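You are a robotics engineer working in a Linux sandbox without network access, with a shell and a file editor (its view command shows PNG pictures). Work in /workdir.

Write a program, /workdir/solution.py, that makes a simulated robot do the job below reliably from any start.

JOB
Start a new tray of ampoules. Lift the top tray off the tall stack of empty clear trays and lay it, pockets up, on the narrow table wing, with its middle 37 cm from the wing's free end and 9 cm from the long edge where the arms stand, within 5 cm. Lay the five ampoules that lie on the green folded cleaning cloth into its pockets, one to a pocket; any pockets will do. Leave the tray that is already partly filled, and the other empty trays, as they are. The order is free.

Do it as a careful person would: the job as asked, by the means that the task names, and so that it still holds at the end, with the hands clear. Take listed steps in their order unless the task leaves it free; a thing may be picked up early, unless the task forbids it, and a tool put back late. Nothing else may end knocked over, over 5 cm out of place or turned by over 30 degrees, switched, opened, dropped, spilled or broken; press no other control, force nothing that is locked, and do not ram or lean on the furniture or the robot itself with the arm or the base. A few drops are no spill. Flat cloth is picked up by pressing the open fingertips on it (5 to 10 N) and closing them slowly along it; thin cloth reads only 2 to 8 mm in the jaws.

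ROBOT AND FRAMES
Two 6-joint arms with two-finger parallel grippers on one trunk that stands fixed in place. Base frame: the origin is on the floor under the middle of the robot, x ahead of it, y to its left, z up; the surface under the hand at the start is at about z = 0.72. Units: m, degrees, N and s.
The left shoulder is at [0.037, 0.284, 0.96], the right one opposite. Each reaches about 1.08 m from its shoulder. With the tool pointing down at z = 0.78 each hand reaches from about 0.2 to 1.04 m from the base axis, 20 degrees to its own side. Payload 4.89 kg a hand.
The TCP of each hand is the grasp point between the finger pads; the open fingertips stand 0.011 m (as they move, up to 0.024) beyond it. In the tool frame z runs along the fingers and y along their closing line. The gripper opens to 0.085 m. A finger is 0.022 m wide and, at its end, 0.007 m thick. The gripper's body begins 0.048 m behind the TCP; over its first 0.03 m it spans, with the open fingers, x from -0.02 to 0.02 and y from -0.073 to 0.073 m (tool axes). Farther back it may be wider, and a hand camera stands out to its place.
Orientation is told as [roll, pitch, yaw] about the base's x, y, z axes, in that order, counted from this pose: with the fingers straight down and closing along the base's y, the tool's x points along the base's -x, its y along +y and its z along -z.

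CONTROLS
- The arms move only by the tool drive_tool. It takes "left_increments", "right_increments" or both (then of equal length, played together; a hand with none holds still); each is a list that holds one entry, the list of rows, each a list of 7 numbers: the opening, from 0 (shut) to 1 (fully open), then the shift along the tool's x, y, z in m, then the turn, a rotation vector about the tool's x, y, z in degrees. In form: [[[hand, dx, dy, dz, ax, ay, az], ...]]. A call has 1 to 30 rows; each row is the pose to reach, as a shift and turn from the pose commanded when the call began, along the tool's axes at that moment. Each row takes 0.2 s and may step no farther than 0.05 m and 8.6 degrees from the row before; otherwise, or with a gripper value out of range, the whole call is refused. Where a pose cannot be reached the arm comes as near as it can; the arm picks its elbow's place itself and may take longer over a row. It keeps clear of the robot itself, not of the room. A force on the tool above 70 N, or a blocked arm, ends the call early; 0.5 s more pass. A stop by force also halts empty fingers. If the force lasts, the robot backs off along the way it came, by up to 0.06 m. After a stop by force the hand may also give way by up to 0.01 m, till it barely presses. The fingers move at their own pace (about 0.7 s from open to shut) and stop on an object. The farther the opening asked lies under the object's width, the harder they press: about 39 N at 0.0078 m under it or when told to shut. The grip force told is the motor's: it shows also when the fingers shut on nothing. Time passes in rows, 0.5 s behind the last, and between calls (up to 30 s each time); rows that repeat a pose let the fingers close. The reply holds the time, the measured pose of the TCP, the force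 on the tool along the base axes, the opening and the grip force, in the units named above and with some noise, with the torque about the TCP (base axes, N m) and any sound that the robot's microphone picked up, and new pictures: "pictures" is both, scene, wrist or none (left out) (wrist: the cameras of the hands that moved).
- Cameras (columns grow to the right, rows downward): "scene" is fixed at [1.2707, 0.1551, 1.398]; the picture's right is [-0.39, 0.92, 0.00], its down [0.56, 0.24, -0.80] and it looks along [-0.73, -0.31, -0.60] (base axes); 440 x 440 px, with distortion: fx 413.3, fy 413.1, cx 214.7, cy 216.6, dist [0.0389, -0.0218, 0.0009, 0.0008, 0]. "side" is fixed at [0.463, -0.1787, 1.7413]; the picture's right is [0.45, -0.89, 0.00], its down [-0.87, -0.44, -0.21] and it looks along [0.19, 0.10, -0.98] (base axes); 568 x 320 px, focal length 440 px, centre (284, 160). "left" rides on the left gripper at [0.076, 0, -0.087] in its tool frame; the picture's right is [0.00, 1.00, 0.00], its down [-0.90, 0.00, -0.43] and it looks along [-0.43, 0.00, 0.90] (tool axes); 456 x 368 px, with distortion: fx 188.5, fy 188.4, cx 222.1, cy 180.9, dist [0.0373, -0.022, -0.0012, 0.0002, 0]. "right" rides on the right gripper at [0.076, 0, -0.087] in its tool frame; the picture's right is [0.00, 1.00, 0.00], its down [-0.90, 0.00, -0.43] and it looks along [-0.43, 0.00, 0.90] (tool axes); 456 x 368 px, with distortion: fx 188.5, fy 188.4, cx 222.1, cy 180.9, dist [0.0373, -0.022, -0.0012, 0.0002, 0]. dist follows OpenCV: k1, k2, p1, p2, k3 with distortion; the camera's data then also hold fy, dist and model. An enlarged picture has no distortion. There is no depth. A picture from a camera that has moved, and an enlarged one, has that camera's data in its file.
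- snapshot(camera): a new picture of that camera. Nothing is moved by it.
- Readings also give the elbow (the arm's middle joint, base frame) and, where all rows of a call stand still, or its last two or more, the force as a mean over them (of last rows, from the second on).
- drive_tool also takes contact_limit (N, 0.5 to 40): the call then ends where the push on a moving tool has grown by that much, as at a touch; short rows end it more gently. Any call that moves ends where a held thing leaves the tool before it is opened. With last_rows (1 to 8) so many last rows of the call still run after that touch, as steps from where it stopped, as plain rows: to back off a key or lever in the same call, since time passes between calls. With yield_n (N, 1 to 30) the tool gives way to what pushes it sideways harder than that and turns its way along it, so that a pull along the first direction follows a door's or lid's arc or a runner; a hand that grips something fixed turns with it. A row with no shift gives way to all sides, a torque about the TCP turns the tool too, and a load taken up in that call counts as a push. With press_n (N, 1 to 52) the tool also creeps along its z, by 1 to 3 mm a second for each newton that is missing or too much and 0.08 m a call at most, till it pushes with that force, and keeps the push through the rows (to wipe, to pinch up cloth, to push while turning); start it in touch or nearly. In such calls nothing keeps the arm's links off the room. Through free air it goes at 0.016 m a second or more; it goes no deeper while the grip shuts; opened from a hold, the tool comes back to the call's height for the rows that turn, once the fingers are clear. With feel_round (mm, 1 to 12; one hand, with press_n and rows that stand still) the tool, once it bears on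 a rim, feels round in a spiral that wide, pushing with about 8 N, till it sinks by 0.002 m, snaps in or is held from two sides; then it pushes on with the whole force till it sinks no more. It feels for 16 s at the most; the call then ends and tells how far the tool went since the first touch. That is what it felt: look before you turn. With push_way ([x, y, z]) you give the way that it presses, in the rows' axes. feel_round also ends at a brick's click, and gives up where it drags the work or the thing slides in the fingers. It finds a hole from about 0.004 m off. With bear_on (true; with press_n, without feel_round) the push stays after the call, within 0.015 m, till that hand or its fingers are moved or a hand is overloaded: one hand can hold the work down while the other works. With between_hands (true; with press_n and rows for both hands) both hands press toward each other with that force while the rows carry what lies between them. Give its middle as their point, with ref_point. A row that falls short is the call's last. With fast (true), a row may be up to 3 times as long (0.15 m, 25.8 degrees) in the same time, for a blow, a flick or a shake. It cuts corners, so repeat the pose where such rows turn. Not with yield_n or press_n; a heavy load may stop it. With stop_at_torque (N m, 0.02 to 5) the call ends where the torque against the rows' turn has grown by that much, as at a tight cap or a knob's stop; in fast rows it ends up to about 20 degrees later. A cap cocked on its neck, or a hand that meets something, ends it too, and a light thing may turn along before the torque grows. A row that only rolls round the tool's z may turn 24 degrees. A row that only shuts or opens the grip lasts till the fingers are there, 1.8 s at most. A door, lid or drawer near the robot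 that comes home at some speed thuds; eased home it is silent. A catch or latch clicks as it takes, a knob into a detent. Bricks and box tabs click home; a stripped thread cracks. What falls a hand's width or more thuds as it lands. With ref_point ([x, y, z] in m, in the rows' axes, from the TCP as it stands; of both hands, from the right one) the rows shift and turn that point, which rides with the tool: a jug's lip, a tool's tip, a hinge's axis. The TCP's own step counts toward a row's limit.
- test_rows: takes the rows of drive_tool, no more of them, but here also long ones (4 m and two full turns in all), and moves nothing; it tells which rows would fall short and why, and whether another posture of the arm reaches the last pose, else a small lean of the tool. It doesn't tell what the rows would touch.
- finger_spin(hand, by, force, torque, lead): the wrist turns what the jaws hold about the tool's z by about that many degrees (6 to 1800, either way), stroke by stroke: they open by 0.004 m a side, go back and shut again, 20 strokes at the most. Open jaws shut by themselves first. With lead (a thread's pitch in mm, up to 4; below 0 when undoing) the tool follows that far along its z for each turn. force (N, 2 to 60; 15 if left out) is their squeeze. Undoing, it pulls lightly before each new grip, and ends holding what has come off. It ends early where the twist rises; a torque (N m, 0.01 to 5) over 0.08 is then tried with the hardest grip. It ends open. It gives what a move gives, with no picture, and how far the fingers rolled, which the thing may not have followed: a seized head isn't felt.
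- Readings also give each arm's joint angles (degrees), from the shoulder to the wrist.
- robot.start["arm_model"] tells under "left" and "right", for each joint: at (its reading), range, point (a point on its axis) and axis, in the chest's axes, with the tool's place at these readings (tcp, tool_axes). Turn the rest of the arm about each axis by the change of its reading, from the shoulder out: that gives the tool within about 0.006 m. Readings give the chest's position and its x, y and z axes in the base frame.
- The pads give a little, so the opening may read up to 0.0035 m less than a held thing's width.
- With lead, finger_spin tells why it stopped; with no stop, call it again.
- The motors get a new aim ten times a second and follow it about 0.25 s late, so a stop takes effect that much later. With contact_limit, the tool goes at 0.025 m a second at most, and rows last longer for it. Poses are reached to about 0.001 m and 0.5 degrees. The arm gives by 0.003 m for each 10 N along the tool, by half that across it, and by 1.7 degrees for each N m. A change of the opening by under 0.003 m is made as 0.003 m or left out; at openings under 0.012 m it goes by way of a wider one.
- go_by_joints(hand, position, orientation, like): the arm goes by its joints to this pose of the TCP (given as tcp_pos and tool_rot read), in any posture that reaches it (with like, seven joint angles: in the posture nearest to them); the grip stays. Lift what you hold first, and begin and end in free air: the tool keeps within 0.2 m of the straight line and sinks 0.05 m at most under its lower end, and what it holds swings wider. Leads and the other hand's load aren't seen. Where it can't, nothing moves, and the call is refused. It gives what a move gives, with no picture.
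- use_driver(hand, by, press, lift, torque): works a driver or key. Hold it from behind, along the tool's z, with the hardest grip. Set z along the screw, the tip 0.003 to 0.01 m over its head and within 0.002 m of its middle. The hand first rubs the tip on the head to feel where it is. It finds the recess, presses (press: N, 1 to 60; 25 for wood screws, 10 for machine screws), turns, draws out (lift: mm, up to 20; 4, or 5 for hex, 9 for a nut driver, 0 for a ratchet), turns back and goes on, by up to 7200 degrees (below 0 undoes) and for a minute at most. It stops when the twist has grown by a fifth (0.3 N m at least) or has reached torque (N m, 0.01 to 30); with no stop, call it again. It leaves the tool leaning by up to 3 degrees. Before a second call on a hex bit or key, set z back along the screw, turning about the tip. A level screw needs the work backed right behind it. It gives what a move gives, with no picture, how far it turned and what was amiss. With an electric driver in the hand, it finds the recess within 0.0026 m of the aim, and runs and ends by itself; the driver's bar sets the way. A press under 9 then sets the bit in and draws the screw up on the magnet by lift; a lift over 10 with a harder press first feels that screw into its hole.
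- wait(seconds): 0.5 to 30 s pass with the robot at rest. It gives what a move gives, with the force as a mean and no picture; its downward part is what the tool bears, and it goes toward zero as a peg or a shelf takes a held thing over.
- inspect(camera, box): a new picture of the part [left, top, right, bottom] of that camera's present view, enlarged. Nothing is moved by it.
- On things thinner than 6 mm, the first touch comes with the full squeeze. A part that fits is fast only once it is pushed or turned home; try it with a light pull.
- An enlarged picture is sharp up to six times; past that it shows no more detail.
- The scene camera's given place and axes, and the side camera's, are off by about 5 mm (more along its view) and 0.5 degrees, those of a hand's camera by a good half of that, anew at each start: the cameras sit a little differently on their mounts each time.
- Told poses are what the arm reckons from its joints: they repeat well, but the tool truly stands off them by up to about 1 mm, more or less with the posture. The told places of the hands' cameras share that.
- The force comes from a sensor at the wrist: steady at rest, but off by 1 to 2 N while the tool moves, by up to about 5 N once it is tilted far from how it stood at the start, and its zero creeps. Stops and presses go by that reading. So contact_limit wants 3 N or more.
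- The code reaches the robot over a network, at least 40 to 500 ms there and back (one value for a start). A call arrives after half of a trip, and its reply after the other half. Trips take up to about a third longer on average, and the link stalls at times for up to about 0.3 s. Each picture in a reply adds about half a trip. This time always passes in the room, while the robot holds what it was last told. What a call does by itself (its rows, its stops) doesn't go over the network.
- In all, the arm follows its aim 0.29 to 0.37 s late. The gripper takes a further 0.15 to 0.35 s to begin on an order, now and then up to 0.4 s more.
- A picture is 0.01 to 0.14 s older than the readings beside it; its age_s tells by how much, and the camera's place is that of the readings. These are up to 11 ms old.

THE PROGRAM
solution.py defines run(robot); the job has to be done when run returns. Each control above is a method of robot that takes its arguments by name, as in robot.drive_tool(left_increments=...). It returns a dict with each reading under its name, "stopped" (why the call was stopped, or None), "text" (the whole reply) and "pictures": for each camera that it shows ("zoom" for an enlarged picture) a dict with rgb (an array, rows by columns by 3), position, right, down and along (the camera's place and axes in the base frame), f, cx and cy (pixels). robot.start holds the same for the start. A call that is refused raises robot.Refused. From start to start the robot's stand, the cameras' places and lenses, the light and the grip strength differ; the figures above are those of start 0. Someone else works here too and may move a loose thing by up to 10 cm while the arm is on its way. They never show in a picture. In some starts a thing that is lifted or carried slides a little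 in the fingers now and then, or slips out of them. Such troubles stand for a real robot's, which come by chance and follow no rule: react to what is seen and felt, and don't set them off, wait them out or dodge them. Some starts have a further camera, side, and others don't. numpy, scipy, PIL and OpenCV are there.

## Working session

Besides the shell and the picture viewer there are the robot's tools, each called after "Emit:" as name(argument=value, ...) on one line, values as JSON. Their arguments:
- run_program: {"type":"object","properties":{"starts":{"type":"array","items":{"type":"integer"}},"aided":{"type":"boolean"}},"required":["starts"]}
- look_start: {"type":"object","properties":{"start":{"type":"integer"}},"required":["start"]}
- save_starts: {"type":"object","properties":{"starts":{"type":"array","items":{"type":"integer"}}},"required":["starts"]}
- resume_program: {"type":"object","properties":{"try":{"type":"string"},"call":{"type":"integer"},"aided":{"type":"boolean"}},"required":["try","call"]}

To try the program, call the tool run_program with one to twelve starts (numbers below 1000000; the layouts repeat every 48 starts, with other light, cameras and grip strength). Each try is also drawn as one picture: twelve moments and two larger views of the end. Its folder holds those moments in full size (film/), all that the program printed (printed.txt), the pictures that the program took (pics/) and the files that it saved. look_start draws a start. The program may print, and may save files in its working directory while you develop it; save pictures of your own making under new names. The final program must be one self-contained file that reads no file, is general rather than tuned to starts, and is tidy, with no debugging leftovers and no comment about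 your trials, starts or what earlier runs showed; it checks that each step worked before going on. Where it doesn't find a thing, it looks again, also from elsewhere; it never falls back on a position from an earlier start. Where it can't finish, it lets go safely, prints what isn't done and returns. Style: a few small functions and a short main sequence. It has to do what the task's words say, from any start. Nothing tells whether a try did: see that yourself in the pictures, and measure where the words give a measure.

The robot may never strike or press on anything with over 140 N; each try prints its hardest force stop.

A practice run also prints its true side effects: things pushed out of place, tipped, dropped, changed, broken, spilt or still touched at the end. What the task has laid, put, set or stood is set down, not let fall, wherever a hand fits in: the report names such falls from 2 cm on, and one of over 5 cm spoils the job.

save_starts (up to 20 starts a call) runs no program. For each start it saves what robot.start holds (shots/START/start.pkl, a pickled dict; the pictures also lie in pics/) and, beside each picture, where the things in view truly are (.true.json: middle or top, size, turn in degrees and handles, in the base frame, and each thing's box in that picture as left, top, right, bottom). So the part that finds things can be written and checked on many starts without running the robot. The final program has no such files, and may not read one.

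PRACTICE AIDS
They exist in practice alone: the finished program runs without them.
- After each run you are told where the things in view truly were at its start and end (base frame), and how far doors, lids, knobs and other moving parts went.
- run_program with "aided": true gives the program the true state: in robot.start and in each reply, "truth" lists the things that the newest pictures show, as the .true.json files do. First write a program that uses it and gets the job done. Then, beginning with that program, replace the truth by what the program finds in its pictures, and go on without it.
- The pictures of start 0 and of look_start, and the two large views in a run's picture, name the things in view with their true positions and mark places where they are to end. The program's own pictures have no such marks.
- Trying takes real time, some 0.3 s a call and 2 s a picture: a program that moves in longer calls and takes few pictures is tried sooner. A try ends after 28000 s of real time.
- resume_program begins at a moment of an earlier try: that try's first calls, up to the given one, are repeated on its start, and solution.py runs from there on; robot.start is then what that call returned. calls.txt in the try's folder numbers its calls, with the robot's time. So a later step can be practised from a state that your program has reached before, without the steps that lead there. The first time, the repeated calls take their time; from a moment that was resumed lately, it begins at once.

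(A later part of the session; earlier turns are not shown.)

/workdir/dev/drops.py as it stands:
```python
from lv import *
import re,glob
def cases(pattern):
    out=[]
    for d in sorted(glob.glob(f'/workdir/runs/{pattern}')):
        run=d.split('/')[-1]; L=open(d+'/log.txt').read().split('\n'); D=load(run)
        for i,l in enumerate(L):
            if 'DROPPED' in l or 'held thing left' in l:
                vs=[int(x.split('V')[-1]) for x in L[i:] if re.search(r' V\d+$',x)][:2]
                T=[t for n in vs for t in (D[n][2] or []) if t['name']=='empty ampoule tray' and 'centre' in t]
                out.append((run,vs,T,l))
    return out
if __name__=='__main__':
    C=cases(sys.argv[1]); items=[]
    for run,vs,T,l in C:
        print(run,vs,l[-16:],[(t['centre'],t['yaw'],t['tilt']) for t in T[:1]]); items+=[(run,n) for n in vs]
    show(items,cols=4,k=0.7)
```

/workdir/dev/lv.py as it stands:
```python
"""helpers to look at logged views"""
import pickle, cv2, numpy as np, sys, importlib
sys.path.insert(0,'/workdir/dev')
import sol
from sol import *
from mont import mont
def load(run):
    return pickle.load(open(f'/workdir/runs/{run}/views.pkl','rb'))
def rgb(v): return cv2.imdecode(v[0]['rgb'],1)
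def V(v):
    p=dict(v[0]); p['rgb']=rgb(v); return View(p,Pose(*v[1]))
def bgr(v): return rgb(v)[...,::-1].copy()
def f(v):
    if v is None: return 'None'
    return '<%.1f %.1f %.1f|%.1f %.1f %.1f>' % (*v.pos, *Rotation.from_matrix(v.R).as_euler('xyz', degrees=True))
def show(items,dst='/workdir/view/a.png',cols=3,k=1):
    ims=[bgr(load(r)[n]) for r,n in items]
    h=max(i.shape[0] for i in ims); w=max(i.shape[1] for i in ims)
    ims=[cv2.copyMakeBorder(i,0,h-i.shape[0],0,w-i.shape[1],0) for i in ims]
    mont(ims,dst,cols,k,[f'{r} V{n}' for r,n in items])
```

Emit:
run_program(starts=[2,3,4,5], aided=true)

```text
start 2: the program ran to its end; ended at 207 s after 90 calls; force stops 0; side effects: none; picture: runs/019_start2/film.png
truly, at the start (base frame, m): empty ampoule tray middle [0.806, -0.079, 0.771], turned -88.0 degrees; narrow table wing top [0.69, -0.03, 0.72], turned -90.0 degrees; ampoule middle [0.636, 0.095, 0.745], turned -90.0 degrees; empty ampoule tray top [0.806, -0.079, 0.768], turned -88.0 degrees; ampoule middle [0.636, 0.14, 0.745], turned -90.0 degrees; ampoule middle [0.636, 0.185, 0.745], turned -90.0 degrees; ampoule middle [0.636, 0.23, 0.745], turned -90.0 degrees; ampoule middle [0.696, 0.16, 0.745], turned -90.0 degrees; long carton flap middle [0.646, -0.378, 0.798], turned to 204.1 degrees (shut 0.0, open 170.0); empty ampoule tray middle [0.739, -0.252, 0.73], turned -179.0 degrees; empty ampoule tray middle [0.74, -0.252, 0.723], turned -178.0 degrees; folded cleaning cloth middle [0.63, 0.16, 0.73], turned -90.0 degrees; ampoule middle [0.675, -0.154, 0.726], turned -87.0 degrees; ampoule middle [0.674, -0.141, 0.726], turned -87.0 degrees; begun ampoule tray middle [0.674, -0.148, 0.723], turned -87.0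 degrees; ampoule middle [0.673, -0.128, 0.726], turned -87.0 degrees
truly, at the end (base frame, m): empty ampoule tray middle [0.799, -0.071, 0.77], turned -70.0 degrees; narrow table wing top [0.69, -0.03, 0.72], turned -90.0 degrees; ampoule middle [0.636, 0.095, 0.745], turned -90.0 degrees; empty ampoule tray top [0.799, -0.071, 0.768], turned -70.0 degrees; ampoule middle [0.636, 0.14, 0.745], turned -90.0 degrees; ampoule middle [0.636, 0.185, 0.745], turned -90.0 degrees; ampoule middle [0.636, 0.23, 0.745], turned -90.0 degrees; ampoule middle [0.696, 0.16, 0.745], turned -90.0 degrees; short carton flap middle [0.513, -0.559, 0.824], turned to 3.9 degrees (shut 0.0, open 170.0); ampoule middle [0.604, -0.467, 0.779], turned 79.0 degrees; ampoule middle [0.547, -0.535, 0.769], turned -104.0 degrees; ampoule middle [0.596, -0.524, 0.78], turned -21.0 degrees; ampoule middle [0.571, -0.562, 0.778], turned -66.0 degrees; ampoule middle [0.57, -0.551, 0.775], turned -67.0 degrees; ampoule middle [0.622, -0.478, 0.778], turned 106.0 degrees; ampoule middle [0.618, -0.47, 0.772], turned 101.0 degrees
truly, parts that move: long carton flap turns from 0 (shut) to 170 (open) degrees: 204.1 at the start, 204.1 to 204.1 on the way, 204.1 at the end; short carton flap turns from 0 (shut) to 170 (open) degrees: 3.9 at the start, 3.9 to 3.9 on the way, 3.9 at the end; carton side panel turns from 86 (shut) to 0 (open) degrees: 0.9 at the start, 0.9 to 0.9 on the way, 0.9 at the end; carton front panel turns from 86 (shut) to 0 (open) degrees: 0.9 at the start, 0.9 to 0.9 on the way, 0.9 at the end; carton end flap turns from 0 (shut) to 92 (open) degrees: 0 at the start, 0 to 0 on the way, 0 at the end
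drop 1 ok in 2; drop 2 Not done: the new tray was not found again
t 207.3 trays 4 amps 0 nudges 0 slips 1

start 3: the program ran to its end; ended at 210 s after 100 calls; force stops 0; side effects: none; picture: runs/019_start3/film.png
truly, at the start (base frame, m): empty ampoule tray middle [0.906, -0.129, 0.771], turned -88.0 degrees; narrow table wing top [0.79, -0.08, 0.72], turned -90.0 degrees; ampoule middle [0.736, 0.045, 0.745], turned -90.0 degrees; empty ampoule tray top [0.906, -0.129, 0.768], turned -88.0 degrees; ampoule middle [0.736, 0.09, 0.745], turned -90.0 degrees; ampoule middle [0.736, 0.135, 0.745], turned -90.0 degrees; ampoule middle [0.736, 0.18, 0.745], turned -90.0 degrees; ampoule middle [0.796, 0.11, 0.745], turned -90.0 degrees; long carton flap middle [0.746, -0.428, 0.798], turned to 204.1 degrees (shut 0.0, open 170.0); folded cleaning cloth middle [0.73, 0.11, 0.73], turned -90.0 degrees; ampoule middle [0.775, -0.204, 0.726], turned -87.0 degrees; ampoule middle [0.774, -0.191, 0.726], turned -87.0 degrees; ampoule middle [0.773, -0.178, 0.726], turned -87.0 degrees; begun ampoule tray middle [0.774, -0.198, 0.723], turned -87.0 degrees; ampoule middle [0.773, -0.165, 0.726], turned -87.0 degrees; ampoule middle [0.772, -0.152, 0.726], turned -87.0 degrees
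truly, at the end (base frame, m): empty ampoule tray middle [0.893, -0.118, 0.77], turned -88.0 degrees; narrow table wing top [0.79, -0.08, 0.72], turned -90.0 degrees; ampoule middle [0.736, 0.045, 0.745], turned -90.0 degrees; empty ampoule tray top [0.893, -0.118, 0.768], turned -88.0 degrees; ampoule middle [0.736, 0.09, 0.745], turned -90.0 degrees; ampoule middle [0.736, 0.135, 0.745], turned -90.0 degrees; ampoule middle [0.736, 0.18, 0.745], turned -90.0 degrees; ampoule middle [0.796, 0.11, 0.745], turned -90.0 degrees; short carton flap middle [0.613, -0.609, 0.824], turned to 3.9 degrees (shut 0.0, open 170.0); ampoule middle [0.639, -0.54, 0.769], turned -29.0 degrees; ampoule middle [0.658, -0.532, 0.776], turned -54.0 degrees; ampoule middle [0.667, -0.5, 0.774], turned 80.0 degrees; ampoule middle [0.658, -0.553, 0.773], turned 87.0 degrees; ampoule middle [0.668, -0.535, 0.769], turned -53.0 degrees; ampoule middle [0.679, -0.493, 0.769], turned -90.0 degrees; ampoule middle [0.692, -0.508, 0.769], turned -86.0 degrees
truly, parts that move: long carton flap turns from 0 (shut) to 170 (open) degrees: 204.1 at the start, 204.1 to 204.1 on the way, 204.1 at the end; short carton flap turns from 0 (shut) to 170 (open) degrees: 3.9 at the start, 3.9 to 3.9 on the way, 3.9 at the end; carton side panel turns from 86 (shut) to 0 (open) degrees: 0.9 at the start, 0.9 to 0.9 on the way, 0.9 at the end; carton end flap turns from 0 (shut) to 92 (open) degrees: 0 at the start, 0 to 0 on the way, 0 at the end
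drop 3 ok in 3; drop 0 Not done: the new tray was not found again
t 209.9 trays 5 amps 0 nudges 0 slips 1

start 4: the program ran to its end; ended at 163 s after 82 calls; force stops 0; side effects: none; picture: runs/019_start4/film.png
truly, at the start (base frame, m): empty ampoule tray middle [0.806, -0.129, 0.771], turned -88.0 degrees; narrow table wing top [0.69, -0.08, 0.72], turned -90.0 degrees; ampoule middle [0.636, 0.045, 0.745], turned -90.0 degrees; empty ampoule tray top [0.806, -0.129, 0.768], turned -88.0 degrees; ampoule middle [0.636, 0.09, 0.745], turned -90.0 degrees; ampoule middle [0.636, 0.135, 0.745], turned -90.0 degrees; ampoule middle [0.636, 0.18, 0.745], turned -90.0 degrees; ampoule middle [0.696, 0.11, 0.745], turned -90.0 degrees; long carton flap middle [0.646, -0.428, 0.798], turned to 204.1 degrees (shut 0.0, open 170.0); ampoule middle [0.679, -0.51, 0.779], turned -40.0 degrees; ampoule middle [0.694, -0.511, 0.781], turned 138.0 degrees; ampoule middle [0.645, -0.526, 0.776], turned 96.0 degrees; ampoule middle [0.678, -0.523, 0.776], turned -42.0 degrees; ampoule middle [0.604, -0.517, 0.779], turned 79.0 degrees; empty ampoule tray middle [0.74, -0.302, 0.73], turned -179.0 degrees; ampoule middle [0.682, -0.534, 0.779], turned -25.0 degrees
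truly, at the end (base frame, m): empty ampoule tray middle [0.791, -0.117, 0.77], turned -88.0 degrees; narrow table wing top [0.69, -0.08, 0.72], turned -90.0 degrees; ampoule middle [0.636, 0.045, 0.745], turned -90.0 degrees; empty ampoule tray top [0.791, -0.117, 0.767], turned -88.0 degrees; ampoule middle [0.636, 0.09, 0.745], turned -90.0 degrees; ampoule middle [0.636, 0.135, 0.745], turned -90.0 degrees; ampoule middle [0.636, 0.18, 0.745], turned -90.0 degrees; ampoule middle [0.696, 0.11, 0.745], turned -90.0 degrees; short carton flap middle [0.514, -0.609, 0.824], turned to 3.9 degrees (shut 0.0, open 170.0); ampoule middle [0.558, -0.532, 0.776], turned -54.0 degrees; ampoule middle [0.539, -0.54, 0.769], turned -29.0 degrees; ampoule middle [0.604, -0.517, 0.779], turned 79.0 degrees; long carton flap middle [0.646, -0.428, 0.798], turned to 204.1 degrees (shut 0.0, open 170.0); ampoule middle [0.568, -0.535, 0.769], turned -53.0 degrees; ampoule middle [0.558, -0.553, 0.773], turned 87.0 degrees; ampoule middle [0.553, -0.575, 0.769], turned 84.0 degrees
truly, parts that move: long carton flap turns from 0 (shut) to 170 (open) degrees: 204.1 at the start, 204.1 to 204.1 on the way, 204.1 at the end; short carton flap turns from 0 (shut) to 170 (open) degrees: 3.9 at the start, 3.9 to 3.9 on the way, 3.9 at the end; carton end flap turns from 0 (shut) to 92 (open) degrees: 0 at the start, 0 to 0 on the way, 0 at the end; carton side panel turns from 86 (shut) to 0 (open) degrees: 0.9 at the start, 0.9 to 0.9 on the way, 0.9 at the end
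drop 2 ok in 2; drop 0 Not done: the new tray was not found again
t 162.8 trays 4 amps 0 nudges 0 slips 0

start 5: the program ran to its end; ended at 149 s after 81 calls; force stops 0; side effects: none; picture: runs/019_start5/film.png
truly, at the start (base frame, m): empty ampoule tray middle [0.856, -0.129, 0.771], turned -88.0 degrees; narrow table wing top [0.74, -0.08, 0.72], turned -90.0 degrees; ampoule middle [0.686, 0.045, 0.745], turned -90.0 degrees; empty ampoule tray top [0.856, -0.129, 0.768], turned -88.0 degrees; ampoule middle [0.686, 0.09, 0.745], turned -90.0 degrees; ampoule middle [0.686, 0.135, 0.745], turned -90.0 degrees; ampoule middle [0.686, 0.18, 0.745], turned -90.0 degrees; ampoule middle [0.746, 0.11, 0.745], turned -90.0 degrees; ampoule middle [0.723, -0.178, 0.726], turned -87.0 degrees; ampoule middle [0.724, -0.191, 0.726], turned -87.0 degrees; ampoule middle [0.723, -0.165, 0.726], turned -87.0 degrees; ampoule middle [0.725, -0.204, 0.726], turned -87.0 degrees; ampoule middle [0.722, -0.152, 0.726], turned -87.0 degrees; ampoule middle [0.721, -0.139, 0.726], turned -87.0 degrees; begun ampoule tray middle [0.724, -0.198, 0.723], turned -87.0 degrees; long carton flap middle [0.696, -0.428, 0.798], turned to 204.1 degrees (shut 0.0, open 170.0)
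truly, at the end (base frame, m): empty ampoule tray middle [0.85, -0.121, 0.771], turned -70.0 degrees; narrow table wing top [0.74, -0.08, 0.72], turned -90.0 degrees; ampoule middle [0.686, 0.045, 0.745], turned -90.0 degrees; empty ampoule tray top [0.85, -0.121, 0.769], turned -70.0 degrees; ampoule middle [0.686, 0.09, 0.745], turned -90.0 degrees; ampoule middle [0.686, 0.135, 0.745], turned -90.0 degrees; ampoule middle [0.686, 0.18, 0.745], turned -90.0 degrees; ampoule middle [0.746, 0.11, 0.745], turned -90.0 degrees; short carton flap middle [0.563, -0.609, 0.824], turned to 3.9 degrees (shut 0.0, open 170.0); ampoule middle [0.608, -0.532, 0.776], turned -54.0 degrees; ampoule middle [0.608, -0.553, 0.773], turned 87.0 degrees; ampoule middle [0.654, -0.517, 0.779], turned 79.0 degrees; long carton flap middle [0.696, -0.428, 0.798], turned to 204.1 degrees (shut 0.0, open 170.0); ampoule middle [0.631, -0.568, 0.78], turned -113.0 degrees; ampoule middle [0.646, -0.574, 0.78], turned -21.0 degrees; ampoule middle [0.668, -0.52, 0.772], turned 101.0 degrees
truly, parts that move: long carton flap turns from 0 (shut) to 170 (open) degrees: 204.1 at the start, 204.1 to 204.1 on the way, 204.1 at the end; short carton flap turns from 0 (shut) to 170 (open) degrees: 3.9 at the start, 3.9 to 3.9 on the way, 3.9 at the end; carton end flap turns from 0 (shut) to 92 (open) degrees: 0 at the start, 0 to 0 on the way, 0 at the end; carton side panel turns from 86 (shut) to 0 (open) degrees: 0.9 at the start, 0.9 to 0.9 on the way, 0.9 at the end
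drop 3 ok in 2; drop 2 Not done: the new tray was not found again
t 148.9 trays 4 amps 0 nudges 0 slips 0
```

```bash
cd /workdir; for s in 2 3; do grep -v -e 'open 85' -e ' V[0-9]*$' -e necks -e best_fit -e 'find_tray' runs/019_start$s/log.txt | sed -n '3,70p' | cut -c1-165 | grep -v -e 'open 70.*rows' | grep -e STOP -e DROP -e look_at -e move_tray -e push; echo; done; cd dev; python drops.py '019_*'
```

```text
  20.4 #12 move_tray [right, site, <806.6 -78.1 774.8|-0.3 -3.6 2.1>, <0.0 0.0 15.0|0.0 0.0 -90.0>]
  35.0 #19 DROPPED at row 1
  40.3 #22 move_tray -> <732.3 -4.1 740.0|0.1 0.0 0.2>
  43.8 #26 look_at_tray -> [<734.9 -41.5 727.2|0.1 -0.0 1.8>, [V5, V6]]
  43.8 #26 move_tray [right, site, <734.9 -41.5 727.2|0.1 -0.0 1.8>, <0.0 50.0 15.0|0.0 0.0 -90.0>]
  61.4 #33   r 6 rows open 54 -> [593.3 -23.8 742.6] [0.1, -0.4, -90.0] w 60.0 gf 19.9 F [-0.2, 0.8, 0.4] lim STOP stopped in row 6 (right hand): the force on the to
  66.0 #36 move_tray -> <593.4 -74.1 740.0|-0.4 0.0 -0.0>
  69.8 #40 look_at_tray -> [<594.3 -73.2 727.4|-0.1 -0.2 -0.2>, [V7, V8]]
  76.0 #44 look_at_tray -> [<594.5 -73.4 727.4|-0.1 -0.2 -0.2>, [V9, V10]]
  76.0 #44 move_tray [right, site, <594.5 -73.4 727.4|-0.1 -0.2 -0.2>, <0.0 0.0 15.0|0.0 0.0 -90.0>]
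  91.9 #50   r 14 rows open 54 -> [805.5 -78.7 798.2] [3.4, 0.0, -88.0] w 49.6 gf 0.0 F [-0.5, 0.0, 0.4]  STOP stopped in row 14 (right hand): the held thing left th
  97.0 #53 move_tray -> <806.4 -78.8 740.0|0.0 -3.3 2.0>
 100.7 #57 look_at_tray -> [<805.7 -78.7 774.7|-0.3 -3.8 2.5>, [V11, V12]]
 100.7 #57 move_tray [right, site, <805.7 -78.7 774.7|0.3 3.8 -177.5>, <0.0 0.0 15.0|0.0 0.0 90.0>]
 115.1 #64 DROPPED at row 2
 120.2 #67 move_tray -> <789.5 -61.8 740.0|0.2 2.9 -138.9>
 123.6 #71 look_at_tray -> [None, [V13, V14]]
 145.2 #77 look_at_tray -> [None, [V16, V17]]
 167.8 #83 look_at_tray -> [None, [V19, V20]]
 191.2 #89 look_at_tray -> [None, [V22, V23]]

  18.6 #12 move_tray [right, site, <904.4 -129.7 774.8|0.2 -3.5 2.2>, <0.0 0.0 15.0|0.0 0.0 -90.0>]
  32.1 #19 DROPPED at row 3
  36.9 #22 move_tray -> <773.2 -52.3 740.0|0.1 0.0 -0.0>
  40.1 #26 look_at_tray -> [<832.1 -57.1 727.3|-0.1 -0.1 1.1>, [V5, V6]]
  40.1 #26 move_tray [right, site, <832.1 -57.1 727.3|-0.1 -0.1 1.1>, <0.0 15.0 15.0|0.0 0.0 -90.0>]
  49.9 #30   r 2 rows open 54 -> [832.5 -41.2 746. ] [0.5, -0.1, -88.9] w 54.4 gf 0.5 F [0.4, 0.1, 0.7]  STOP stopped in row 2 (right hand): the held thing left the 
  53.0 #32 move_tray -> <832.9 -56.2 740.0|-0.1 -0.5 1.1>
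  56.6 #36 look_at_tray -> [<840.9 -55.5 727.2|-0.2 0.2 -0.9>, [V7, V8]]
  56.6 #36 move_tray [right, site, <840.9 -55.5 727.2|-0.2 0.2 -0.9>, <0.0 15.0 15.0|0.0 0.0 -90.0>]
  72.5 #43   r 6 rows open 54 -> [ 690.3 -107.3  741.7] [-0.2, -0.3, -89.9] w 60.0 gf 24.2 F [0.6, -0.2, 0.8] lim STOP stopped in row 6 (right hand): the force on th
  76.8 #46 move_tray -> <690.2 -122.3 740.0|-0.3 0.1 0.1>
  80.4 #50 look_at_tray -> [<689.5 -122.7 727.1|0.0 0.2 0.1>, [V9, V10]]
  85.9 #54 look_at_tray -> [<689.5 -122.8 727.1|-0.1 0.3 0.1>, [V11, V12]]
  85.9 #54 move_tray [right, site, <689.5 -122.8 727.1|-0.1 0.3 0.1>, <0.0 0.0 15.0|0.0 0.0 -90.0>]
 106.0 #63 move_tray -> <904.0 -129.9 740.0|0.3 -3.8 2.2>
 109.4 #67 look_at_tray -> [<903.4 -129.7 774.4|-0.1 -2.5 2.1>, [V13, V14]]
 109.4 #67 move_tray [right, site, <903.4 -129.7 774.4|-0.1 -2.5 2.1>, <0.0 0.0 15.0|0.0 0.0 -90.0>]
 121.3 #74 DROPPED at row 0
 126.1 #77 move_tray -> <846.9 -71.7 740.0|0.2 -0.7 0.4>
 129.2 #81 look_at_tray -> [None, [V15, V16]]
 150.4 #87 look_at_tray -> [None, [V18, V19]]

019_start2 [5, 6] DROPPED at row 1 [([0.734, -0.042, 0.723], -88.0, 0)]
019_start2 [11, 12] the measured one [([0.805, -0.08, 0.771], -88.0, 4)]
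019_start2 [13, 14] DROPPED at row 2 [([0.799, -0.071, 0.77], -70.0, 4)]
019_start3 [5, 6] DROPPED at row 3 [([0.834, -0.057, 0.723], -89.0, 0)]
019_start3 [7, 8] the measured one [([0.842, -0.055, 0.723], -91.0, 0)]
019_start3 [15, 16] DROPPED at row 0 [([0.893, -0.118, 0.77], -88.0, 3)]
019_start4 [5, 6] DROPPED at row 2 [([0.737, -0.063, 0.729], -94.0, 12)]
019_start4 [13, 14] DROPPED at row 0 [([0.791, -0.117, 0.77], -88.0, 4)]
019_start5 [6, 7] DROPPED at row 3 [([0.784, -0.062, 0.723], -90.0, 0)]
019_start5 [14, 15] DROPPED at row 2 [([0.85, -0.121, 0.771], -70.0, 3)]
```

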